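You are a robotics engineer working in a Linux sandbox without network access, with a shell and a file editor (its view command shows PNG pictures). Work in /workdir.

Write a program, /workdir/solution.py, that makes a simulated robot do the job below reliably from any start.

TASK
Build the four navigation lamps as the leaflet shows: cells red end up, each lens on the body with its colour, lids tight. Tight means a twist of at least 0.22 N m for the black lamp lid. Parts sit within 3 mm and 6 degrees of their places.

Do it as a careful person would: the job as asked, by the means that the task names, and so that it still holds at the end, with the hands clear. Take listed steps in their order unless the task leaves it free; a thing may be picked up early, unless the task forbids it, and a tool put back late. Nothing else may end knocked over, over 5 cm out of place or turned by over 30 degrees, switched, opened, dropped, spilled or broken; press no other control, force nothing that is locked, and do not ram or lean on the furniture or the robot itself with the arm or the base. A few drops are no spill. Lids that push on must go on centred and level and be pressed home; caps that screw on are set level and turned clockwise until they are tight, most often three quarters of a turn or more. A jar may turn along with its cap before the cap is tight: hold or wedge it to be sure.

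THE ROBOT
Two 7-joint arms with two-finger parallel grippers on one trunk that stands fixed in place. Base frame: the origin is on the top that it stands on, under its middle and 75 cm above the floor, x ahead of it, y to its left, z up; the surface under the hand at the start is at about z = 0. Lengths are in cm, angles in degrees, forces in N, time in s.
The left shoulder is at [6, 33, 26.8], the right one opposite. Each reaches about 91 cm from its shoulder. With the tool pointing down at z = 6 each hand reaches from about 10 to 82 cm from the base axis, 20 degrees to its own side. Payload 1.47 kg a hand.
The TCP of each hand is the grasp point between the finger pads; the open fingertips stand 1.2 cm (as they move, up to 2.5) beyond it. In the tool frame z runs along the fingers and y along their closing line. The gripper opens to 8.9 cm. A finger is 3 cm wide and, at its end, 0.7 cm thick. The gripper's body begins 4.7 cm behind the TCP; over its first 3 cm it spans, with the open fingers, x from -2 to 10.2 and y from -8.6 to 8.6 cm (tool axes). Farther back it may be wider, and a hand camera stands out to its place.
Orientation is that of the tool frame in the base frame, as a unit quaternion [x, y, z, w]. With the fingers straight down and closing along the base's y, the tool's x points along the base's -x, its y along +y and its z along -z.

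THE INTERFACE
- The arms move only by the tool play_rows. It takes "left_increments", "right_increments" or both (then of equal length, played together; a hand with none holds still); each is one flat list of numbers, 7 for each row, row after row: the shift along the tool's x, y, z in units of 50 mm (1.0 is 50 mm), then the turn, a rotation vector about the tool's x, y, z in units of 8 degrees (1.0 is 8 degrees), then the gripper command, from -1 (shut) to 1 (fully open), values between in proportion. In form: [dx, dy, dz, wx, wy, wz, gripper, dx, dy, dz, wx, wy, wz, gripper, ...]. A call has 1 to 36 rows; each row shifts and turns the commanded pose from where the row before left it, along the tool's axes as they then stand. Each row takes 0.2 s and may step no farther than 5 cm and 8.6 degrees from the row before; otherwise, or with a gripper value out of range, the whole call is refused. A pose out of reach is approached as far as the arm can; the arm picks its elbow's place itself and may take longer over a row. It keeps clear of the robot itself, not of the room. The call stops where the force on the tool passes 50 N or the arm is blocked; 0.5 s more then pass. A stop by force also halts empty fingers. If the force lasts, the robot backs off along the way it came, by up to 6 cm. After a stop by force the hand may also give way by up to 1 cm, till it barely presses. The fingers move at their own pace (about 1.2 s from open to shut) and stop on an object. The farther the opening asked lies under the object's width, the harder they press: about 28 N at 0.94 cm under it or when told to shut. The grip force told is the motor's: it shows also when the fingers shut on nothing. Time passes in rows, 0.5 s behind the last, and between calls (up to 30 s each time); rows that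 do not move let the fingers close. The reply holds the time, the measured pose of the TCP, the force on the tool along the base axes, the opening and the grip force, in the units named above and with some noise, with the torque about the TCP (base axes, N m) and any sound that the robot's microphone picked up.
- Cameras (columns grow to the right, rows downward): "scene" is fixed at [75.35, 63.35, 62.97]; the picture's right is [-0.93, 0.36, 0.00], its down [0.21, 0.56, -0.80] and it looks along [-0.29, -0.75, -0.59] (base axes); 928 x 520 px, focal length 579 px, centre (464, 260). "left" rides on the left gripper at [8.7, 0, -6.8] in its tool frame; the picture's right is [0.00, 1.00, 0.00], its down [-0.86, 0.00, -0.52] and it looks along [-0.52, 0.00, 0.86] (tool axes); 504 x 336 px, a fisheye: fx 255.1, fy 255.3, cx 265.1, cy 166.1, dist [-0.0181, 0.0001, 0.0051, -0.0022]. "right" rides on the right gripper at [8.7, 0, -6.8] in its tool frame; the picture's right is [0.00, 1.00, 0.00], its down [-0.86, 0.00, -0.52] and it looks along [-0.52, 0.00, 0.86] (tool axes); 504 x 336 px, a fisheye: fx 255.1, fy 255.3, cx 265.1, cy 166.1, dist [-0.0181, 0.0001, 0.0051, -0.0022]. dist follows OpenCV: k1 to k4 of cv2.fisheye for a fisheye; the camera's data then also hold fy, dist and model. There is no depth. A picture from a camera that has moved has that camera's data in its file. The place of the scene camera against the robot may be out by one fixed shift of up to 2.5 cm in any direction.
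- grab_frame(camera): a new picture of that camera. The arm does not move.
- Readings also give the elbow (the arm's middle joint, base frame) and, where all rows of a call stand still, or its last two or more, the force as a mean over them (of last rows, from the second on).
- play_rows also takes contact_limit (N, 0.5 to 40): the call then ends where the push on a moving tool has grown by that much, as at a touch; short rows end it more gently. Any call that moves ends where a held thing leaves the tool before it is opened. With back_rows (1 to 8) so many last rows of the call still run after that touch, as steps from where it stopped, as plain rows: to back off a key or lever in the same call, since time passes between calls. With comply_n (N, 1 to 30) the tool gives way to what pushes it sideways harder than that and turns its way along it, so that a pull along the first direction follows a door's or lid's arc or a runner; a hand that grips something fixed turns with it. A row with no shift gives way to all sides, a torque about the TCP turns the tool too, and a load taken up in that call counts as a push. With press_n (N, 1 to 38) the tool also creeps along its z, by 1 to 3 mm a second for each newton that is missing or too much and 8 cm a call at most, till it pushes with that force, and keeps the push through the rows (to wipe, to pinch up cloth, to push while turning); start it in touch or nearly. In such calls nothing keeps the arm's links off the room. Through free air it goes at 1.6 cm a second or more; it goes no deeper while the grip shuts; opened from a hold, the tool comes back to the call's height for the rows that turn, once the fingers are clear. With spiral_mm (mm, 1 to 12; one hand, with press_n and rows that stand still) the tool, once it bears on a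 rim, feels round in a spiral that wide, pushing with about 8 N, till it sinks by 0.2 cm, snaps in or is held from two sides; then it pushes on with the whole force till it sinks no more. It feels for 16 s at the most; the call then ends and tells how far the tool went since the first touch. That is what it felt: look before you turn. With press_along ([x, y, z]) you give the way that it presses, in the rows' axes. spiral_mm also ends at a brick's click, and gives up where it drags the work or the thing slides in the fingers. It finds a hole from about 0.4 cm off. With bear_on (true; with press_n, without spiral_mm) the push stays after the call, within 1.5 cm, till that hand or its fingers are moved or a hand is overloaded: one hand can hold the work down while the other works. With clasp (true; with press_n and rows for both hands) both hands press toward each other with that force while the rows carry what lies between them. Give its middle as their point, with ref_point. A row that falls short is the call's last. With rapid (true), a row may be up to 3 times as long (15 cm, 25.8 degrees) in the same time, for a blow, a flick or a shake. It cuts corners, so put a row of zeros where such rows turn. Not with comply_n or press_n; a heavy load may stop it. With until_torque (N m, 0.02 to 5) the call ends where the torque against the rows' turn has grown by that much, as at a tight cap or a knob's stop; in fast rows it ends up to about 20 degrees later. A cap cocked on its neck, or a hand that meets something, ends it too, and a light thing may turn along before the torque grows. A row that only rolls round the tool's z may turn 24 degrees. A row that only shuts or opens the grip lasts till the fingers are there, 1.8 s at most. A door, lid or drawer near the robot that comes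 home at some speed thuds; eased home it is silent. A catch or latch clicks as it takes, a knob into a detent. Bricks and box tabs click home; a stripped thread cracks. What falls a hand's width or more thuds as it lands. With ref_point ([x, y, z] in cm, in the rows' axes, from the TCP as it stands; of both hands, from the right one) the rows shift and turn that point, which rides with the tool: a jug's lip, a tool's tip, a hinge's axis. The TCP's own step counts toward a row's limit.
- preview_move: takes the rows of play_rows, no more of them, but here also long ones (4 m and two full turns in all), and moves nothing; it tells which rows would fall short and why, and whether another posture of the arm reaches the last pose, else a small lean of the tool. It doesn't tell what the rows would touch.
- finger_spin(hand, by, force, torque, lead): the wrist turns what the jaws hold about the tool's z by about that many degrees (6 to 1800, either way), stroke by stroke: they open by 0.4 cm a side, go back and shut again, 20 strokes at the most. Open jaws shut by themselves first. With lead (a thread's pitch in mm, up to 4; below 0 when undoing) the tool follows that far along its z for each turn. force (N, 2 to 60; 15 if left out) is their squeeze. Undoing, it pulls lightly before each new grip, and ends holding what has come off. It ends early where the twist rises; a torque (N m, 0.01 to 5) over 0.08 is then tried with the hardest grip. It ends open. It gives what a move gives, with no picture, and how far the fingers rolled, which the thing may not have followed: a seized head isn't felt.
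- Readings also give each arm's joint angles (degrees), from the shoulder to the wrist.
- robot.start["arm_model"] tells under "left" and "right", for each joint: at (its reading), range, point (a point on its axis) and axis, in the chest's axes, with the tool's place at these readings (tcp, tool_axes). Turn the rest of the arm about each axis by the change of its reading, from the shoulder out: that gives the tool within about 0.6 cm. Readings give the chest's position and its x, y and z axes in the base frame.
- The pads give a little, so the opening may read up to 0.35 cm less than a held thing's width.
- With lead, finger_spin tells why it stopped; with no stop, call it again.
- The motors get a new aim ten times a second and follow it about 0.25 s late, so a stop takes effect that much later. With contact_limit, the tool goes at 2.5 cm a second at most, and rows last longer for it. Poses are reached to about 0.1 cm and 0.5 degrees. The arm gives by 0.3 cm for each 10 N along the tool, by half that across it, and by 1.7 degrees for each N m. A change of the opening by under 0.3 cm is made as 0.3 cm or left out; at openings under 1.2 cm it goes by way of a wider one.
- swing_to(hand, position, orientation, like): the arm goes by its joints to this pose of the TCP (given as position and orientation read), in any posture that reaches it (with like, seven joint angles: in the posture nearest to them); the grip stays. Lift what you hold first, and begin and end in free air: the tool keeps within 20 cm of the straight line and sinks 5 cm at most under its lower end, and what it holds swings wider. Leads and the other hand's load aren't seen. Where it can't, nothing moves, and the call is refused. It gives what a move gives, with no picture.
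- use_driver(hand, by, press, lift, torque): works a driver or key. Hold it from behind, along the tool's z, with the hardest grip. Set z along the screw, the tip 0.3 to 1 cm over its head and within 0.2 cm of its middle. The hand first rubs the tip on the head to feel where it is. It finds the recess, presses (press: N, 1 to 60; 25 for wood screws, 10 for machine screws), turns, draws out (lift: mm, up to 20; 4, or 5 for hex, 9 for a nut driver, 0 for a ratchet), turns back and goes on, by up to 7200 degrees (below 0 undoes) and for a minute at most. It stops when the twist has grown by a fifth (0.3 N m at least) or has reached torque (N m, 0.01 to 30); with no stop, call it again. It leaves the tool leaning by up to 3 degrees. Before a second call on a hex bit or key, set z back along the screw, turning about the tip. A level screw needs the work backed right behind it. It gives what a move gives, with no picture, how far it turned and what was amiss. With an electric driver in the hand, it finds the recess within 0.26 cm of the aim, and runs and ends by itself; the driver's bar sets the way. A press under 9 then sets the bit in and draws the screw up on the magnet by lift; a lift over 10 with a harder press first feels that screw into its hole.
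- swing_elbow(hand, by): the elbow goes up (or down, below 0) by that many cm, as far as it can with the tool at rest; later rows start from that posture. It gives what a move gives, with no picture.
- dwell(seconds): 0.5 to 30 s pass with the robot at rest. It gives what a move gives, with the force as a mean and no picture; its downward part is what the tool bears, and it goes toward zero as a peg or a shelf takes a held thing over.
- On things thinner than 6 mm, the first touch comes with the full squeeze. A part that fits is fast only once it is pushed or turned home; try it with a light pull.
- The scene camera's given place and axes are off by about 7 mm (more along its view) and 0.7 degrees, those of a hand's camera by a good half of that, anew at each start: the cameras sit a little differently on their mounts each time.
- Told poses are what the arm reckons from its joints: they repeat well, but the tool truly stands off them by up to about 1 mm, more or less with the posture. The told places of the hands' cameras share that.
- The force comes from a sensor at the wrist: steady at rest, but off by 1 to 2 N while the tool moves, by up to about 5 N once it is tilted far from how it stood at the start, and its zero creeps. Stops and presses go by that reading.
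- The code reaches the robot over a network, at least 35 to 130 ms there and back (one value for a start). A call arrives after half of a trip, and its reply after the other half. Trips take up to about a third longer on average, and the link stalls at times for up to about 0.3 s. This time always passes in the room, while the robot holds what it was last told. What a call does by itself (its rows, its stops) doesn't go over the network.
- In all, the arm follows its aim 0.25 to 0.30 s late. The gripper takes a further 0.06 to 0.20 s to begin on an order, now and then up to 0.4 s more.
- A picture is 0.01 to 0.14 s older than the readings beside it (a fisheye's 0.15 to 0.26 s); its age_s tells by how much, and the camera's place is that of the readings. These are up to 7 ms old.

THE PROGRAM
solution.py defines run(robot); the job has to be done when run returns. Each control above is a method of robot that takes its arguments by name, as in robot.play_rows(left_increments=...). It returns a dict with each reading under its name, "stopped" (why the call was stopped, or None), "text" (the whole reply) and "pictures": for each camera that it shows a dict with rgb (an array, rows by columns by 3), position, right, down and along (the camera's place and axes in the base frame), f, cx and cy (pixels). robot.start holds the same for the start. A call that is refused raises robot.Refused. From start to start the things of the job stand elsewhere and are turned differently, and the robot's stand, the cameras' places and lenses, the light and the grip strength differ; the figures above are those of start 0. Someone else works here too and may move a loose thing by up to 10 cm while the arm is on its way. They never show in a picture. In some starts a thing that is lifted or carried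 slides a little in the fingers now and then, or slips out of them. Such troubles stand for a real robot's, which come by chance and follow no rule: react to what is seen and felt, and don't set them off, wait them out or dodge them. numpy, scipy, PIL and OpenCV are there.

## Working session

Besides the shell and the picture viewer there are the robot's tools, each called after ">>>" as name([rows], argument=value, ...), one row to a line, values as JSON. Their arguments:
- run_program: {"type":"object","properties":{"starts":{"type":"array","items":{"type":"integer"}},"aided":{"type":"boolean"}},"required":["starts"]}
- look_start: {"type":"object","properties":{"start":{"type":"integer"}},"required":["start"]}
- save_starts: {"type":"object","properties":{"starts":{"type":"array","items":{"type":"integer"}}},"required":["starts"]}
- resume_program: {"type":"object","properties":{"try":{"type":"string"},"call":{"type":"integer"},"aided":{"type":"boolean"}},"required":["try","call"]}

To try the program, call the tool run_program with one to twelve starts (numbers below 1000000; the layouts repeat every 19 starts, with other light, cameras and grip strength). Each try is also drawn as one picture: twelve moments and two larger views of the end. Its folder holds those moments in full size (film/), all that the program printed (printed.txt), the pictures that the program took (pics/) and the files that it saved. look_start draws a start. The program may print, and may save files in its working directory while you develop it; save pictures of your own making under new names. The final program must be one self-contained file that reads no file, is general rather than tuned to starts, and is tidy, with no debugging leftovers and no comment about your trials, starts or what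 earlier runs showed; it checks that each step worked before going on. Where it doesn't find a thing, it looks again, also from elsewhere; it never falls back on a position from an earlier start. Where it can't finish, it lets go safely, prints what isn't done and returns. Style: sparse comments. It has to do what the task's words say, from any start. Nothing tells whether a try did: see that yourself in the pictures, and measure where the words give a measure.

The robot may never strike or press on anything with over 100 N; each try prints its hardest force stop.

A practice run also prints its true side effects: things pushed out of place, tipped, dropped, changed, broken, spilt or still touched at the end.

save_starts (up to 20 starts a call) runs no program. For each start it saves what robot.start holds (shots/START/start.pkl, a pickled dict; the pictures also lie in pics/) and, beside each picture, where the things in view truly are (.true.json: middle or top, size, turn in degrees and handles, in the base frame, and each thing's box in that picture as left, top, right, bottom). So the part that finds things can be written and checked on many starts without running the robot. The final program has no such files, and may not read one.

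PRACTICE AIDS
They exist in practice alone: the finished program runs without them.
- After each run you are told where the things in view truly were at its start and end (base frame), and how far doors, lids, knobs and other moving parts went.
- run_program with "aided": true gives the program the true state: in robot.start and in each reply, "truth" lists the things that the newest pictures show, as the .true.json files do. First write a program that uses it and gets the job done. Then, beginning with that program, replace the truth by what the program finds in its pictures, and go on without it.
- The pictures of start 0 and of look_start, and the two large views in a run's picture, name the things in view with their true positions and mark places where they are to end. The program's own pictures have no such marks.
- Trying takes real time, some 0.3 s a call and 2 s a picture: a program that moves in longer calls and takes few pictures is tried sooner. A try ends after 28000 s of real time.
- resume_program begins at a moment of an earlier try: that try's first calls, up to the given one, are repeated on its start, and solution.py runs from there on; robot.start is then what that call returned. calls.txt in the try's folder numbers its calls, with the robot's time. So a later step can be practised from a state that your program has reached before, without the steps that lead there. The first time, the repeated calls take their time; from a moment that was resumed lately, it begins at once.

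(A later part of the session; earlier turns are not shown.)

```bash
cd /workdir && cat src/e_job.py
```

```text
# ---------------------------------------------------------------- the job

# Viewpoints of the left hand (x, y, z, yaw, pitch); the right hand takes their mirror images.
SURVEY = ((38, 42, 26, 180, 0), (34, 32, 26, 110, 10), (54, 42, 25, -100, 10), (64, 32, 23, 180, 10),
          (58, 20, 25, 90, 10), (44, 18, 25, 60, 0), (50, 6, 24, 170, 0))
LID_TORQUE = 0.36
# How far above its seat a part may be let go: cells and rings slide the rest, lids are screwed down.
LET_GO_ABOVE = {"cell": 1.6, "ring": 1.6, "lens": 0.22, "lid": 0.8}
# Offsets along the tool's x and y at which a part that bears on a rim is tried again.
NUDGES = ([0 * UP] * 2 + [0.14 * heading(way) for way in (0, 180, 60, 240, 120, 300)]
          + [0.28 * heading(way) for way in (0, 180, 45, 225, 135, 315, 90, 270)])


class GiveUp(Exception):
    pass


class Job:
    def __init__(self, robot):
        self.robot = robot
        self.arms = [Arm(robot, "right"), Arm(robot, "left")]
        self.bench = Bench([arm.shoulder for arm in self.arms])
        self.rack = self.bench.rack

    # ---- getting about

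    def use(self, arm):
        """The arm at work is the first of the two; the other one waits at its own side."""
        if arm is not self.arms[0]:
            self.park(self.arms[0])
            self.arms.reverse()

    def park(self, arm):
        self.travel(arm, arm.facing((40, 43 * arm.sign, 26)), rest=0)

    def route(self, arm, goal):
        """Waypoints up, across and down that keep the hand and its load above all on the way."""
        relief, points = Relief(self.bench, self.bench.solids()), hand_points(round(max(arm.opening, arm.width), 1))
        if arm.held:
            points = np.concatenate([points, arm.held.rims()])
        start, end = cruising(arm.aim, arm.held), cruising(goal, arm.held)
        for _ in range(3):
            across = arm.path([start, end], 2.5)[len(arm.path([start], 2.5)) - 1:]
            lack = max(relief.depth(pose, points)[-1] for pose in across) + 0.5
            if lack <= 0:
                break
            start, end = (at_height(p, max(p.at[2], min(start.at[2], end.at[2]) + lack + 1.0)) for p in (start, end))
        return [start] * (2 if start.at[2] > arm.aim.at[2] + 0.5 else 0) + [end] * (2 if end.at[2] > goal.at[2] + 0.5 else 0) + [goal]

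    def travel(self, arm, goal, rest=2, then=()):
        postures = arm.postures(self.route(arm, goal) + list(then))
        if postures:
            arm.go(at_height(arm.aim, max(arm.aim.at[2], cruising(at_height(arm.aim, 0), arm.held).at[2] + 1.5)))
            for joints in postures:
                arm.swing(joints)
        arm.go(*self.route(arm, goal), rest=rest)

    def view(self, arm, pose):
        self.travel(arm, pose)
        return arm.look()

    # ---- finding things

    def sweep(self, arm, twist=0):
        self.use(arm)
        arm.opening = WIDE
        return [self.view(arm, pointing_down((x, y * arm.sign, z), (yaw + twist) * arm.sign, pitch))
                for x, y, z, yaw, pitch in SURVEY]

    def calibrate(self, arm, shots):
        """Finds the rack, and on it the camera's colour cast and the error of its mount."""
        if self.rack.search(shots, known=self.rack.colours[0] is not None) < 0.4:
            return []
        close = [self.view(arm, arm.facing(self.rack.origin + z * UP, bearing * arm.sign, pitch))
                 for bearing, z, pitch in ((110, 15.5, 0), (35, 17, 20), (-35, 16, -15), (-110, 15.5, 0))]
        self.rack.balance(close)
        if self.rack.fit(close + shots[-1:], (8, 6, 4, 3, 2, 1.5, 1.5), calibrate=True) < 0.7:
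            arm.camera.__init__()
            return []
        self.rack.read_colours(close)
        return close

    def survey(self):
        self.park(self.arms[1])
        shots = []
        for arm in list(self.arms):
            for twist in (0, 25, -10):
                wide = self.sweep(arm, twist)
                close = self.calibrate(arm, wide)
                if close:
                    break
            else:
                raise GiveUp("the rack was not found")
            shots += wide + close
        self.bench.map_ground(shots)
        self.bench.spot_wanted(shots)
        self.bench.map_holder(shots)

    def look_round(self, arm, point):
        """Pictures of a place from three sides."""
        self.use(arm)
        arm.opening = WIDE
        point = np.array([np.clip(point[0], 34, 66), np.clip(point[1], -48, 48), 22.0])
        while arm.stretch(Pose(point, DOWN)) > 1 and np.linalg.norm(point - arm.shoulder) > 40:
            point -= unit(point - arm.shoulder) * (1, 1, 0)
        first = np.sign(arm.bearing(arm.aim)) or 1
        poses = [arm.facing(point, bearing * first) for bearing in (110, 0, -110)]
        return [self.view(arm, shifted(pose, 2.0 * pose.axes[:, 0])) for pose in poses]

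    def search_near(self, arm, point):
        shots = self.look_round(arm, point)
        if np.linalg.norm((point - self.rack.origin)[:2]) < 16:
            self.find_rack(arm, shots)
        self.bench.forget_gone(shots)
        self.bench.spot_wanted(shots, np.linalg.norm(GRID[..., :2] - point[:2], axis=-1) < 24)

    def search_all(self, twist):
        shots = [shot for arm in list(self.arms) for shot in self.sweep(arm, twist)]
        self.bench.forget_gone(shots)
        self.bench.spot_wanted(shots)

    def sight_rack(self, shots, reaches=(4, 2.5, 1.5, 1.5)):
        before = self.rack.origin, self.rack.yaw
        if self.rack.fit(shots, reaches) > 0.62:
            return True
        self.rack.origin, self.rack.yaw = before
        return False

    def find_rack(self, arm, shots):
        before = self.rack.origin, self.rack.yaw
        for attempt in range(3):
            if self.sight_rack(shots):
                return
            if self.rack.search(shots, known=True) > 0.3 and self.sight_rack(shots, (8, 6, 4, 3, 2, 1.5)):
                return
            self.rack.origin, self.rack.yaw = before
            shots = shots[-3:] + [self.view(arm, arm.facing(before[0] * (1, 1, 0) + (-4, 0, 24 + attempt), bearing))
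                                  for bearing in (-90 + 20 * attempt, 20 * attempt, 90)]
        raise GiveUp("the rack was lost from sight")

    # ---- handling

    def refine(self, part, shots):
        """The part's pose from fresh pictures, or None if it isn't there."""
        solids = self.bench.solids(part)
        new, agree = fit_part(part, shots, solids, fine=(3.0, 2.0, 1.5, 1.5), shift=0.3, tilt=5.0)
        if agree < 0.6 and len(shots) > 1:
            new, agree = locate(part, shots, solids)
        if agree < 0.45 or min(likeness(new, [shot], solids)[0] for shot in shots) < 0.25:
            return None
        if angle(new.axis, UP) < 2.5:
            new = fit_part(new.moved(new.centre, UP), shots, solids, fine=(1.5, 1.5), tilt=0.01)[0]
        part.centre, part.axis = new.centre, new.axis
        return part

    def take(self, grasp):
        """Looks at the part from two sides, then grips it and lifts it; tells whether it is in the hand."""
        arm, part, pose, arm.opening = grasp
        planned = replace(part)
        side = -np.sign(arm.bearing(pose) - arm.bearing(arm.aim)) or 1
        side *= 1 if abs(arm.bearing(pose) + 70 * side) < 125 else -1
        over = cruising(Pose(part.centre, DOWN)).at
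        aside = arm.facing(over, arm.bearing(pose) + 70 * side)
        if arm.stretch(aside) > 3.5:
            aside = cruising(Pose(pose.at, turn(pose.axes[:, 2], -50 * side) @ pose.axes))
        shots = [self.view(arm, aside)]
        gone = self.bench.forget_gone(shots)
        if gone:
            self.search_near(arm, gone[0].centre)
            return False
        back = shifted(pose, (frame_of(part)[1][2] + 4.0 - pose.at[2] + 2.5) * UP)
        shots.append(self.view(arm, back))
        if not self.refine(part, shots):
            self.lose(arm, part)
            return False
        if np.linalg.norm(part.centre - planned.centre) > 0.6 or angle(part.axis, planned.axis) > 9:
            return False
        tilt = tipping(planned.axis, part.axis)
        pose = Pose(part.centre + tilt @ (pose.at - planned.centre), tilt @ pose.axes)
        arm.go(shifted(pose, (part.shape.bite + 1.3) * UP))
        arm.go(pose, step=0.5, rest=2, contact_limit=4)
        bumps = sum(np.linalg.norm((bump.centre - part.centre)[:2]) < 5 for bump in self.bench.bumps)
        if arm.stopped and arm.pose.at[2] > pose.at[2] + min(0.15 + 0.05 * bumps, 0.45):
            self.mark_obstacle(arm, part)
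            arm.go(back)
            return False
        shots.append(arm.look())
        before = part.centre
        if not self.refine(part, shots) or np.linalg.norm(part.centre - before) > 0.35:
            arm.go(back)
            self.lose(arm, part)
            return False
        arm.grip(0.0)
        if abs(arm.width - 2 * part.radius) > 0.3:
            arm.grip(grasp.opening)
            arm.go(back)
            self.lose(arm, part)
            return False
        held = part.to_tool(arm.pose)
        arm.held = held.moved(held.centre * (1, 0, 1), held.axis * (1, 0, 1))
        self.bench.parts.remove(part)
        arm.taken_at = arm.pose
        arm.go(shifted(arm.aim, 2.5 * UP), step=1.5)
        return self.still_held(arm)

    def mark_obstacle(self, arm, part):
        """Something under a finger stopped the hand: later grasps keep away from there."""
        for side in (-1, 1):
            tip = arm.pose.at + arm.pose.axes @ (0, side * (arm.width / 2 + 0.4), fingertip(arm.width))
            self.bench.bumps.append(column(tip, 0.3, 0.0, tip[2]))

    def lose(self, arm, part):
        self.bench.parts.remove(part)
        self.search_near(arm, part.centre)

    def still_held(self, arm):
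        if arm.width > 2 * arm.held.radius - 0.5 and not (arm.stopped and "left the" in arm.stopped):
            return True
        where, arm.held = arm.pose.at, None
        arm.opening = 0.0
        arm.go(cruising(arm.aim))
        self.search_near(arm, where)
        return False

    def check_hold(self, arm, shot):
        """Measures how the load sits in the fingers; tells whether it has slid or swung there."""
        was, shot.load = shot.load, None
        now = shot.load = fit_load(was, shot, self.bench.solids())
        arm.held = now.to_tool(arm.pose)
        return np.linalg.norm(now.foot - was.foot) > 0.25 or angle(now.axis, was.axis) > 3

    def let_go(self, arm):
        arm.grip(2 * arm.held.radius + 1.3)
        part, arm.held = arm.held.to_world(arm.pose), None
        arm.go(shifted(arm.aim, 4.0 * UP), step=2.5, rest=2)
        return part

    def set_down(self, arm, seat):
        """Puts the load on a free spot, or else back where it was, from where it can be taken anew."""
        places = itertools.islice(resting_places(self.bench, arm, self.arms, seat), 0, 60, 3)
        pose = next((p for p in places if arm.reaches(cruising(arm.aim, arm.held), cruising(p, arm.held), p)), arm.taken_at)
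        foot, yaw = arm.held.to_world(pose), swing_and_yaw(pose.axes)[1]
        foot = foot.centre - foot.drop * UP
        self.travel(arm, shifted(pose, 2.5 * UP))
        if not self.still_held(arm):
            return
        if self.check_hold(arm, arm.look()):
            pose = holding(arm.held, foot, yaw)
            arm.go(shifted(pose, 2.0 * UP))
        arm.go(shifted(pose, -0.5 * UP), step=0.25, contact_limit=2.5)
        if self.still_held(arm):
            self.bench.parts.append(self.let_go(arm))

    def line_up(self, arm, seat):
        """Brings the load over its seat and measures both; gives the hand's yaw, or None if this grip won't do."""
        for attempt in range(5):
            for yaw in itertools.islice(seatings(self.bench, arm, seat), 3):
                pose = holding(arm.held, seat_point(self.rack, seat), yaw)
                if arm.reaches(cruising(arm.aim, arm.held), cruising(pose, arm.held), pose):
                    break
            else:
                return None
            strokes = [arm.facing(pose.at, -150)] if seat[0] == "lid" else []
            self.travel(arm, cruising(pose, arm.held), then=[pose] + strokes)
            if not self.still_held(arm):
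                return None
            shot, spot = arm.look(), seat_point(self.rack, seat)
            slid = self.check_hold(arm, shot)
            if not self.sight_rack([shot]):
                self.find_rack(arm, [shot])
            elif np.linalg.norm(seat_point(self.rack, seat) - spot) < 1.0 and (not slid or attempt > 1):
                return self.rack.yaw + 180 * round((yaw - self.rack.yaw) / 180) if seat[0] == "cell" else yaw
        return None

    def push_home(self, arm, pose):
        """Lowers the load gently to that pose, or till it touches."""
        above = shifted(pose, (arm.held.shape.entry - arm.held.shape.seat + 0.5) * UP)
        if arm.pose.at[2] < above.at[2]:
            arm.go(at_height(arm.aim, above.at[2]), step=1.0)
        arm.go(at_height(above, arm.aim.at[2]), above, step=0.5, rest=2, contact_limit=5)
        if not arm.stopped:
            miss = (above.at - arm.pose.at) * (1, 1, 0)
            miss *= np.linalg.norm(miss) > 0.04
            arm.go(shifted(above, miss - 0.2 * UP), shifted(pose, miss - 0.2 * UP), step=0.35, contact_limit=5)

    def work_in(self, arm, seat, yaw):
        """Gets the load into its seat, trying next to the aim while it bears on a rim; tells whether it went in."""
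        def is_in():
            return arm.held.to_world(arm.pose).foot[2] < seat_point(self.rack, seat)[2] + LET_GO_ABOVE[seat[0]]

        for nudge in NUDGES:
            pose = holding(arm.held, seat_point(self.rack, seat), yaw)
            self.push_home(arm, shifted(pose, turn(UP, yaw) @ nudge))
            if not self.still_held(arm):
                return False
            if not is_in():
                shot = arm.look()
                self.check_hold(arm, shot)
                self.sight_rack([shot])
            if is_in():
                return True
        arm.go(cruising(arm.aim, arm.held), step=2.0)
        return False

    def screw(self, arm, seat):
        """Turns the lid down in long strokes, then tightens it; tells whether it came tight on its thread."""
        free, turned = 2 * arm.held.radius + 1.0, 0.0
        for stroke in range(3):
            start = arm.bearing(arm.pose)
            arm.play([arm.row(spin=(0, 0, 24))] * int((start + 150) / 24), press_n=2.5, until_torque=0.3)
            turned += start - arm.bearing(arm.pose)
            last = arm.stopped or stroke == 2
            arm.grip(free)
            rise = arm.held.height / 2 + arm.held.centre[2] + max(0.3 - turned / 3600, 0)
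            arm.go(Pose(seat_point(self.rack, seat) + rise * UP, tipping(arm.aim.axes[:, 2], -UP) @ arm.aim.axes))
            arm.roll((70 if last else 140) - arm.bearing(arm.pose))
            if last:
                break
            arm.grip(0.0)
        for _ in range(2):
            arm.read(self.robot.finger_spin(hand=arm.side, by=max(1400 - turned, 400), force=30, torque=LID_TORQUE, lead=1.0))
            turned += arm.reply["fingers rolled"]
            tight = "torque asked" in (arm.stopped or "")
            if tight:
                break
        if tight and turned > 540:
            return True
        arm.read(self.robot.finger_spin(hand=arm.side, by=-min(turned, 1200) - 200, force=30, lead=-1.0))
        return False

    def confirm(self, arm, seat, part):
        """Checks in pictures that the part sits in its seat; otherwise it counts as loose again."""
        shots, reaches = [arm.look()], (3.0, 2.0, 1.5)
        coarse, fine, least = (reaches, (), 0.3) if part.kind == "cell" else ((), reaches, 0.6)
        for bearing in (70, -70, None):
            self.sight_rack(shots)
            want, solids = self.rack.seated(seat, part.colour), self.rack.around(seat)
            got, agree = fit_part(want, shots, solids, coarse, fine, (0.05, 0.05, 0.2), 2.0)
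            if bearing is None and agree < least:
                rises = np.arange(0, part.shape.entry - part.shape.seat + 0.5, 0.8)
                got, agree = max((locate(want.moved(want.centre + rise * UP), shots, solids) for rise in rises),
                                 key=lambda fit: fit[1])
            if agree >= least and np.linalg.norm(got.centre - want.centre) < 0.25 and angle(got.axis, UP) < 4:
                self.rack.filled[seat] = part.colour
                return
            if bearing:
                shots.append(self.view(arm, arm.facing(cruising(Pose(want.centre, DOWN)).at, bearing)))
        if agree > 0.45:
            self.bench.parts.append(got)
        else:
            self.search_near(arm, want.centre)

    def insert(self, arm, seat):
        """Puts the load into its seat; it stays in the hand if that can't be done from this grip."""
        yaw = self.line_up(arm, seat)
        if yaw is None or not self.work_in(arm, seat, yaw):
            return
        if seat[0] == "lid" and not self.screw(arm, seat):
            self.bench.parts.append(self.let_go(arm))
        else:
            self.confirm(arm, seat, self.let_go(arm))

    def fill(self, seat):
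        kind, lamp, _ = seat
        colour = self.rack.colours[lamp] if kind == "lens" else None
        searches = 0
        for _ in range(14):
            parts = [part for part in self.bench.parts if part.kind == kind and colour in (None, part.colour)]
            parts = [part for part in parts if np.linalg.norm((part.centre - self.rack.spot(*seat[1:]))[:2]) < 0.8] or parts
            if not parts:
                if searches == 2:
                    return
                self.search_all(20 * searches)
                searches += 1
                continue
            for _, grasp in itertools.islice(grasps(self.bench, self.arms, parts, seat), 12):
                self.use(grasp.arm)
                if grasp.arm.reaches(cruising(grasp.arm.aim), cruising(grasp.pose), grasp.pose):
                    break
            else:
                return
            arm = grasp.arm
            if self.take(grasp):
                self.insert(arm, seat)
                if arm.held:
                    self.set_down(arm, seat)
            if seat in self.rack.filled:
                return

    def seats(self, kind):
        """The seats for a kind of part, those farthest from these parts first."""
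        places = [part.centre for part in self.bench.parts if part.kind == kind] or [self.rack.origin]
        arm = min(self.arms, key=lambda a: np.linalg.norm(a.shoulder - np.mean(places, 0)))
        seats = [(kind, lamp, side) for lamp in range(4) for side in ((-1, 1) if kind == "cell" else (0,))]
        return sorted(seats, key=lambda seat: -np.linalg.norm(self.rack.spot(*seat[1:]) - arm.shoulder))

    def build(self):
        self.survey()
        for kind in SHAPES:
            for seat in self.seats(kind):
                self.fill(seat)
                if seat not in self.rack.filled:
                    raise GiveUp(f"a {kind} could not be fitted")

    def wind_up(self):
        arm = self.arms[0]
        if arm.held:
            self.set_down(arm, self.seats(arm.held.kind)[0])
        self.park(arm)

    def undone(self):
        missing = {kind: sum(seat not in self.rack.filled for seat in self.seats(kind)) for kind in SHAPES}
        return ", ".join(f"{count} x {kind}" for kind, count in missing.items() if count)


def run(robot):
    job = Job(robot)
    for stage in (job.build, job.wind_up):
        try:
            stage()
        except (GiveUp, robot.Refused) as reason:
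            print("Stopped:", reason)
    print(f"Not fitted: {job.undone()}" if job.undone() else "All four lamps are built.")
```

```bash
cd /workdir && cat src/b_world.py src/d_plan.py src/z_dev.py
```

```text
# ---------------------------------------------------------------- the bench

def cells_of(points):
    index = np.round((points[..., :2] - GRID[0, 0, :2]) / STEP).astype(int)
    return np.clip(index[..., 0], 0, GRID.shape[0] - 1), np.clip(index[..., 1], 0, GRID.shape[1] - 1)


def disc(radius, step=STEP):
    span = np.arange(-int(radius / step), int(radius / step) + 1) * step
    return (np.hypot(span[:, None], span) <= radius + 1e-6).astype(np.uint8)


def filled(points):
    """The grid cells within the convex hull of the points."""
    mask = np.zeros(GRID.shape[:2], np.uint8)
    cv2.fillConvexPoly(mask, cv2.convexHull(np.stack(cells_of(points)[::-1], -1).astype(np.int32)), 1)
    return mask > 0


def patches(mask, width, area):
    """The connected patches of a mask that are that wide and that large, largest first."""
    mask = cv2.morphologyEx(mask.astype(np.uint8), cv2.MORPH_OPEN, np.ones((int(width / STEP) | 1,) * 2, np.uint8))
    _, labels, stats, _ = cv2.connectedComponentsWithStats(mask)
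    return [labels == i + 1 for i in np.argsort(-stats[1:, 4]) if stats[i + 1, 4] * STEP ** 2 > area]


def blobs(shots, name, z, radius, region, hollow=0.0, sign=1):
    """Places at about that height where a disc or ring of a colour stands out, best first."""
    grid = GRID[::2, ::2] + z * UP
    views = np.array([shot.plan_view([name], grid)[0] for shot in shots])
    mean = np.nansum(views, 0) / np.maximum((~np.isnan(views)).sum(0), 1)
    span = np.arange(-9, 10) * 2 * STEP
    r = np.hypot(span[:, None], span)
    inside = (r >= hollow) & (r <= radius + 0.05)
    outside = (r > radius + 0.3) & (r < radius + 1.5) | (r < hollow - 0.9)
    kernel = sign * (inside / inside.sum() - 0.9 * outside / outside.sum())
    match = cv2.filter2D(mean.astype(np.float32), -1, kernel) * region[::2, ::2]
    best = (match == maximum_filter(match, 5)) & (match > 0.08)
    return grid[best][np.argsort(-match[best])], np.sort(match[best])[::-1]


def overlap(a, b):
    return b.distance(np.array([a.foot, a.centre, a.top])).min() < min(a.radius, a.height / 2) - 0.3


class Bench:
    """The table with its boards and leaflet, the rack and the loose parts."""

    def __init__(self, bases):
        self.bases, self.rack, self.parts, self.bumps = bases, Rack(), [], []
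        self.table = self.free = np.ones(GRID.shape[:2], bool)
        self.ground = np.zeros(GRID.shape[:2], np.float32)

    def solids(self, skip=None):
        return self.rack.solids() + [part for part in self.parts if part is not skip]

    def showing(self, shots, part):
        """The pictures with a free view of the part's middle, nearest first."""
        solids, free = self.solids(part), []
        for shot in shots:
            sight = part.centre + np.outer(np.linspace(0.1, 1, 40), shot.eye - part.centre)
            if (shot.sees(part.centre[None], solids_for(shot, solids, part))[0]
                    and np.all(self.ground[cells_of(sight)] < np.maximum(sight[:, 2], 3))):
                free.append(shot)
        return sorted(free, key=lambda shot: np.linalg.norm(shot.eye - part.centre))

    def map_ground(self, shots):
        coarse = GRID[::2, ::2]
        views = np.array([shot.plan_view(["table"], coarse) + shot.plan_view(["table", "wood"], coarse + BOARD_TOP * UP)
                          for shot in shots])
        blue, beside, wood = (cv2.resize(m, GRID.shape[1::-1]) for m in np.nansum(views, 0).astype(np.float32))
        self.table = filled(GRID[np.any(patches(blue > 0.8, 1.5, 60), 0)])
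        self.ground[:] = 0
        for board in patches(self.table & (wood > 0.6 + 3 * beside), 1.0, 120):
            self.ground[filled(cv2.boxPoints(cv2.minAreaRect(GRID[board][:, :2].astype(np.float32))))] = BOARD_TOP
        hidden = self.table & (blue < 0.5) & (self.ground == 0) & ~filled(self.rack.corners(1.5))
        for stand in patches(hidden & (GRID[..., 0] < self.rack.origin[0]), 7.0, 100):
            front = np.where(stand, GRID[..., 0], 0).max(0)
            self.ground = np.maximum(self.ground, np.clip(LEAFLET_SLOPE * (front - GRID[..., 0]), 0, LEAFLET_TOP),
                                     dtype=np.float32)
        self.free = self.table & (self.ground <= BOARD_TOP)
        for base in self.bases:
            self.free &= np.linalg.norm(GRID[..., :2] - base[:2], axis=-1) > 10

    def map_holder(self, shots):
        """Raises the ground round the holes of the cell holder, full or empty."""
        cells = [part.centre for part in self.parts if part.kind == "cell" and part.foot[2] > 0.5 < part.axis[2]]
        spots, match = blobs(shots, "value", HOLDER_TOP, 0.7, self.free & (self.ground > 0), sign=-1)
        holes = [spot for spot, dark in zip(spots, match) if dark > 25 and all(s.distance(spot) > 1 for s in self.solids())]
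        spots = np.array(cells + holes).reshape(-1, 3) * (1, 1, 0)
        steps = np.linalg.norm(spots[:, None] - spots, axis=2)
        spots = spots[(np.abs(steps - HOLDER_PITCH) < 0.45).sum(1) >= 2]
        if len(spots):
            centre, size, tilt = cv2.minAreaRect(spots[:, :2].astype(np.float32))
            self.ground[filled(cv2.boxPoints((centre, np.add(size, 2 * HOLDER_RIM), tilt)))] = HOLDER_TOP

    def guesses(self, shots, sample, odd, region):
        """For each promising place, the poses that a part may have there."""
        name, radius, half = paint(sample), sample.radius, sample.height / 2
        lying = [heading(h) for h in range(0, 180 if sample.kind == "lens" else 360, 30)]
        if sample.kind == "cell":
            looks = [("red", 4.9, 0, 1.8, [UP])]
            if odd:
                looks = [("red", 1.3, 0, 1.8, lying), ("red", 3.2, 0, 1.8, lying), ("blue", 4.2, 0, -1.4, [-UP])]
        elif sample.kind == "lens":
            looks = [(name, 3.4, 0, 0, lying)] if odd else [(name, 5.1, 1.9, half, [UP])]
        else:
            looks = [(name, 1.4, 0, 0.3, [UP])]
            if odd:
                looks = [(name, 1.4, 0, 0.3, [-UP]), (name, 3.3, 0, 0.3, [UP, -UP]), (name, radius + 0.6, 0, 0, lying)]
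        for name, z, hollow, offset, axes in looks:
            spots = blobs(shots, name, z, radius, self.free & region, hollow)[0]
            clear = np.min([solid.distance(spots) for solid in self.solids()], 0) > 0.1
            yield [[sample.moved(spot - offset * axis, axis) for axis in axes] for spot in spots[clear]]

    def spot_parts(self, shots, kind, colour, count, odd=False, region=True):
        """Adds up to that many parts that the pictures show standing, or on request lying or upside down."""
        solids, found = self.solids(), []
        for places in self.guesses(shots, Part.make(kind, colour, (0, 0, 0)), odd, region):
            for poses in places[:count + 6]:
                near = self.showing(shots, poses[0])[:6]
                guess = max(poses, key=lambda g: likeness(g, near[:3], solids)[0])
                part, agree = locate(guess, near, solids)
                score, views = likeness(part, near, solids)
                if views >= 2 and -0.5 < part.centre[2] - part.drop < HOLDER_TOP + 0.6:
                    found.append((score + agree, part))
        added = []
        for score, part in sorted(found, key=lambda f: -f[0]):
            if score > 1.15 and len(added) < count and not any(overlap(part, other) for other in solids + added):
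                added.append(part)
        self.parts += added
        return added

    def wanted(self):
        """Kind, colour and number of the parts that are neither in a lamp nor known to lie about."""
        known = [(p.kind, p.colour) for p in self.parts] + [(seat[0], c) for seat, c in self.rack.filled.items()]
        return [(kind, colour, count - known.count((kind, colour))) for kind, colour, count in STOCK
                if count > known.count((kind, colour))]

    def spot_wanted(self, shots, region=True):
        for odd in (False, True):
            for kind, colour, count in self.wanted():
                self.spot_parts(shots, kind, colour, count, odd, region)

    def forget_gone(self, shots):
        """Drops the parts that the pictures show not to be where they were; gives them."""
        gone = []
        for part in self.parts:
            near = [s for s in self.showing(shots, part) if np.linalg.norm(s.eye - part.centre) < 34]
            score, views = likeness(part, near, self.solids(part))
            if views and score < 0.3:
                gone.append(part)
        self.parts = [part for part in self.parts if part not in gone]
        return gone


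class Relief:
    """The heights of all that stands on the bench, each widened by several margins."""
    MARGINS = (0.25, 0.6, 1.2)

    def __init__(self, bench, solids):
        tops = np.zeros_like(bench.ground)
        shapes = [bench.rack.corners() + PLATE_TOP * UP] + [solid.rims() for solid in solids + bench.bumps]
        for points in sorted(shapes, key=lambda p: p[:, 2].max()):
            tops[filled(points)] = points[:, 2].max()
        self.height = np.maximum(bench.ground, tops)
        self.layers = np.stack([cv2.dilate(self.height, disc(margin)) for margin in self.MARGINS], -1)

    def depth(self, pose, points):
        """For each margin, how deep the lowest of these points of the tool lies in the relief."""
        points = pose.at + points @ pose.axes.T
        return (self.layers[cells_of(points)] - points[:, 2:]).max(0)

    def crowding(self, pose, opening):
        return float(np.clip(self.depth(pose, hand_points(round(opening, 1))), 0, (0.8, 1.0, 1.0)) @ (40, 3, 1))


# ---------------------------------------------------------------- planning

Grasp = namedtuple("Grasp", "arm part pose opening")
CRUISE = 12.6
DETOUR = 12.0
MOST_LEAN = {"cell": 7.0, "ring": 26.0, "lens": 26.0, "lid": 3.5}


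def cheapest_first(options, extra):
    """Yields (cost, option) in order; extra gives the share of the cost that is slow to reckon."""
    heap = [(cost, i, False, option) for i, (cost, option) in enumerate(options) if cost < HOPELESS]
    heapq.heapify(heap)
    while heap:
        cost, i, whole, option = heapq.heappop(heap)
        if not whole:
            heapq.heappush(heap, (cost + extra(option), i, True, option))
        elif cost < HOPELESS:
            yield cost, option


def frame_of(part):
    """The direction from which a part is taken, the point to pinch, and the room below that point."""
    shape = part.shape
    if abs(part.axis[2]) > 0.75:
        top = part.axis * np.sign(part.axis[2])
        return top, part.centre + top * (shape.height - shape.bite) / 2, shape.height - shape.bite / 2 - 0.24
    top = unit(UP - part.axis[2] * part.axis)
    return top, part.centre + part.axis * max(shape.height / 2 - 1.2, 0), shape.radius - 0.2


def grasp_pose(part, yaw, pitch):
    top, pinch, room = frame_of(part)
    if abs(part.axis[2]) <= 0.75:
        along = np.degrees(np.arctan2(part.axis[1], part.axis[0]))
        yaw = along + 180 * round((yaw - along) / 180)
    axes = tipping(UP, top) @ pointing_down(pinch, yaw, pitch).axes
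    cos, sin, _ = heading(abs(pitch))
    bite = part.shape.bite / 2
    aside = 0.0 if room - 1.5 * sin > bite * cos else np.clip(pitch / 25, -1, 1)
    bite = min(bite, (room - (1.5 - abs(aside)) * sin) / cos)
    return Pose(pinch - axes @ (-aside, 0, fingertip(2 * part.radius) - bite), axes)


def lean_of(held):
    """The pitch of the tool at which the held part is upright."""
    return float(np.degrees(np.arctan2(held.axis[0], -held.axis[2])))


def resting_pitch(held):
    """The pitch at which to set the held part down, and whether it is upright then."""
    lean = lean_of(held)
    return (lean, True) if -42 < lean < 63 else (lean - 90 * np.sign(lean), False)


def holding(held, foot, yaw):
    """The pose of the hand that has the held part upright, or else on its side, above this point."""
    pitch, upright = resting_pitch(held)
    axes = pointing_down(foot, yaw, pitch).axes
    axis = axes @ held.axis
    axes = tipping(axis, UP if upright else axis * (1, 1, 0)) @ axes
    return Pose(foot + (held.height / 2 if upright else held.radius) * UP - axes @ held.centre, axes)


def cruising(pose, held=None):
    """The pose raised till the fingers and their load clear the posts."""
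    low = -2.5 * pose.axes[2, 2] + 1.5 * abs(pose.axes[2, 0]) + 3.0 * abs(pose.axes[2, 1])
    if held:
        load = held.to_world(Pose(np.zeros(3), pose.axes))
        low = max(low, load.drop - load.centre[2])
    return at_height(pose, max(CRUISE + low, pose.at[2]))


def seat_point(rack, seat):
    return rack.spot(*seat[1:]) + SHAPES[seat[0]].seat * UP


def fits_directly(held):
    centred = held.kind != "lid" or abs(held.centre[0]) < 0.5
    return centred and abs(lean_of(held)) < MOST_LEAN[held.kind]


def grasps(bench, arms, parts, seat, relief=None):
    """Ways to take one of the parts with a view to that seat, cheapest first."""
    options, reliefs = [], {}
    for part in parts:
        upright, lying = part.axis[2] > 0.75, abs(part.axis[2]) <= 0.75
        along = np.degrees(np.arctan2(part.axis[1], part.axis[0]))
        for pitch in (0, 12, -12, 24, -24) if upright else (0, -35, 52, 60):
            for yaw in (along, along + 180) if lying else range(0, 360, 30 if pitch else 15):
                pose = grasp_pose(part, yaw, pitch)
                held = part.to_tool(pose)
                rest, stands = resting_pitch(held)
                if not -42 < rest < 63:
                    continue
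                cost = abs(pitch) / 8 * upright + 6 * abs(pose.axes[2, 1])
                for arm in arms:
                    onward = DETOUR * (1 if stands else 2.5)
                    if fits_directly(held):
                        there = arm.azimuth(Pose(seat_point(bench.rack, seat), DOWN)) + (180 if pitch >= 0 else 0)
                        onward = min(onward, arm.stretch(cruising(holding(held, seat_point(bench.rack, seat), there), held)))
                    reach = max(arm.stretch(cruising(pose, held)) - arm.stretch(pose), 0)
                    if onward + reach + arm.stretch(pose) < HOPELESS:
                        total = cost + onward + reach + arm.strain(pose) + 1.5 * (arm is not arms[0])
                        options += [(total + 2 * (gap < 1), Grasp(arm, part, pose, 2 * part.radius + gap)) for gap in (1.8, 0.9)]

    def crowding(grasp):
        if grasp.part not in reliefs:
            reliefs[grasp.part] = relief or Relief(bench, bench.solids(grasp.part))
        return reliefs[grasp.part].crowding(grasp.pose, grasp.opening)

    return cheapest_first(options, crowding)


def seatings(bench, arm, seat):
    """Yaws at which the arm may put its load into that seat, best first."""
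    rack, held, foot = bench.rack, arm.held, seat_point(bench.rack, seat)
    if not fits_directly(held):
        return iter(())
    relief = Relief(bench, [s for s in bench.solids() if np.linalg.norm((s.centre - rack.spot(seat[1]))[:2]) > 2])
    now, options = arm.bearing(arm.aim), []
    for yaw in (rack.yaw, rack.yaw + 180) if held.kind == "cell" else range(0, 360, 15):
        pose = cruising(holding(held, foot, yaw), held)
        if held.kind == "lid":
            options.append((arm.stretch(pose) + abs(arm.bearing(pose) - 130) / 30 + HOPELESS * (arm.bearing(pose) > 145), yaw))
        else:
            options.append((arm.strain(pose) + abs(arm.bearing(pose) - now) / 200, yaw))
    return (yaw for cost, yaw in cheapest_first(options, lambda y: relief.crowding(holding(held, foot, y), 2 * held.radius + 1.4))
            if cost < 2 * DETOUR)


def resting_places(bench, arm, arms, seat):
    """Poses in which to set the load down on a free, level spot, so as to take it better from there."""
    held, relief = arm.held, Relief(bench, bench.solids())
    size = max(held.radius, 0 if resting_pitch(held)[1] else held.height / 2)
    ground = bench.ground
    level = cv2.dilate(relief.height, disc(size + 1.5)) - cv2.erode(ground, disc(size + 1.5)) < 0.05
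    roomy = cv2.dilate(relief.height, disc(size + 3.5)) < PLATE_TOP + 0.3
    inland = cv2.erode(bench.free.astype(np.uint8), disc(size + 4.0), borderValue=0) > 0
    spots = (GRID + ground[..., None] * UP)[::8, ::8][(level & roomy & inland)[::8, ::8]]
    target = seat_point(bench.rack, seat)
    taker = min(arms, key=lambda a: a.stretch(cruising(Pose(target, DOWN))))
    if arm.stretch(Pose(target * (1, 1, 0) + 19 * UP, DOWN)) < 4:
        taker = arm

    def awkwardness(spot):
        hand = Pose(spot + 12 * UP, DOWN)
        return arm.stretch(hand) + taker.stretch(hand) + (np.linalg.norm(spot - arm.aim.at) + np.linalg.norm(spot - target)) / 20

    options = []
    for spot in sorted(spots, key=awkwardness)[:60]:
        for yaw in range(0, 360, 30):
            pose = holding(held, spot, yaw)
            options.append((awkwardness(spot) + arm.strain(pose) + arm.stretch(cruising(pose, held)), pose))

    def onward(pose):
        part = held.to_world(pose)
        cost = relief.crowding(pose, 2 * held.radius + 1.4)
        if part.axis[2] < 0.75 and cost < DETOUR:
            cost += next(grasps(bench, [arm], [part], seat, relief), (HOPELESS,))[0] - DETOUR
        return cost

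    return (pose for _, pose in cheapest_first(options, onward))


import pickle, time, traceback
LOG, NOTES = [], []
def note(*a):
    NOTES.append(' '.join(np.array2string(x, precision=2, suppress_small=True) if isinstance(x, np.ndarray) else ('%.2f' % x if isinstance(x, (float, np.floating)) else str(x)) for x in a))
def brief(x):
    if isinstance(x, Part): return '%s%s/%s' % (x.name, np.round(x.centre, 2).tolist(), np.round(x.axis, 3).tolist())
    if isinstance(x, Arm): return x.side
    if isinstance(x, Pose): return 'P%s y%.0f l%.0f' % (np.round(x.at, 2).tolist(), swing_and_yaw(x.axes)[1], angle(x.axes[:, 2], -UP))
    if isinstance(x, Shot): return 'shot%d' % x.n
    if isinstance(x, (list, tuple)): return '(' + ' '.join(brief(y) for y in x) + ')'
    if isinstance(x, (float, np.floating)): return '%.2f' % x
    if isinstance(x, np.ndarray): return str(np.round(x, 2).tolist())
    return str(x)
FITS = []; CALLS = [0]; DEPTH = [0]; PHASE = ['']
def traced(cls, name):
    f = getattr(cls, name)
    def g(self, *a, **k):
        note(' ' * DEPTH[0] + '>' + name, brief(a)); DEPTH[0] += 1; old = PHASE[0]; PHASE[0] = name
        try: r = f(self, *a, **k)
        finally: DEPTH[0] -= 1; PHASE[0] = old
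        if r is not None: note(' ' * DEPTH[0] + '<' + name, brief(r))
        if name in ('confirm', 'check_hold') and FITS:
            b = max(FITS, key=lambda f: f[1]); note(' ' * DEPTH[0] + ' fits', name, brief(FITS[0]), 'best', brief(b), 'n', len(FITS), 'held', brief(a[0].held), 'filled', len(self.rack.filled)); FITS.clear()
        if name in ('survey', 'search_near', 'search_all'): note('parts', brief(self.bench.parts), 'wanted', self.bench.wanted())
        return r
    setattr(cls, name, g)
for n in 'survey search_near search_all find_rack refine take mark_obstacle lose check_hold set_down line_up work_in push_home insert screw confirm fill'.split():
    if hasattr(Job, n): traced(Job, n)
_fit = fit_part
def fit_part(part, shots, *a, **k):
    r = _fit(part, shots, *a, **k)
    if PHASE[0] == 'refine': note(' ' * DEPTH[0] + 'fit', brief(r[0]), r[1])
    if PHASE[0] in ('check_hold', 'confirm'): FITS.append(r)
    return r
_rfit = Rack.fit
def rfit(self, *a, **k):
    r = _rfit(self, *a, **k); note(' ' * DEPTH[0] + 'rack', self.origin, self.yaw, r); return r
Rack.fit = rfit
_read = Arm.read
def read(self, reply, aim=None):
    r = _read(self, reply, aim)
    note(' ' * DEPTH[0] + '#%d' % CALLS[0], self.side[0], 't%.0f' % reply['time_s'], brief(self.pose), 'err', None if aim is None else self.pose.at - aim.at, 'w', self.width, 'F', self.force, 'J', [int(j) for j in self.joints], self.stopped or '',
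         [l for l in reply['text'].split('\n') if l and not l.startswith(('left', 'right', 'chest', 'time', 'stopped', 'truth'))] or '')
    return r
Arm.read = read
_look = Arm.look
def look(self):
    s = _look(self); s.n = len(LOG); c = self.camera; job = JOB[0]
    pic = dict(rgb=s.raw.astype(np.uint8), position=s.told, right=s.told_axes[:, 0], down=s.told_axes[:, 1], along=s.told_axes[:, 2], f=s.focal[0], fy=s.focal[1], cx=s.middle[0], cy=s.middle[1], dist=s.dist[:4][::-1])
    pic['rgb'] = CALLS[0]
    tup = lambda p: p and (p.kind, p.colour, p.centre.copy(), p.axis.copy())
    LOG.append(dict(side=self.side, tag=PHASE[0], pic=pic, pose=tuple(self.pose), w=self.width, truth=TRUTH[0], cam=(c.shift, c.twist, c.gains), held=tup(self.held),
                    rack=(job.rack.origin, job.rack.yaw, list(job.rack.colours), dict(job.rack.filled)), parts=[tup(p) for p in job.bench.parts]))
    note(' ' * DEPTH[0] + '#%d' % CALLS[0], 'shot%d' % s.n)
    return s
Arm.look = look
JOB, TRUTH = [None], [None]
_init = Job.__init__
def init(self, robot): JOB[0] = self; _init(self, robot)
Job.__init__ = init
class Counting:
    def __init__(s, r): s.r = r; s.start = r.start; s.Refused = r.Refused
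    def __getattr__(s, n):
        f = getattr(s.r, n)
        def g(**k):
            CALLS[0] += 1
            try: r = f(**k)
            except s.Refused as e: note('REFUSED', n, e); raise
            if n == 'swing_to': note('SWING', np.array(k['like']))
            if n == 'grab_frame': TRUTH[0] = r.get('truth')
            if n == 'preview_move' and 'every row is in reach' not in r: note('preview', r['text'][:200])
            return r
        return g
_run = run
def run(robot):
    try: _run(Counting(robot))
    except Exception: traceback.print_exc(); note(traceback.format_exc())
    open('notes.txt', 'w').write('\n'.join(NOTES) + '\n'); pickle.dump(LOG, open('log.pkl', 'wb')); np.save('ground.npy', JOB[0].bench.ground)
    T = '\n'.join(NOTES)
    print('filled', len(JOB[0].rack.filled), {n: T.count('>' + n) for n in 'take search_near search_all find_rack mark_obstacle set_down push_home'.split()}, 'slid', T.count('<check_hold True'), 'left', T.count('left the tool'), 'swings', T.count('SWING'), 'cpu %.0f' % time.process_time())
```

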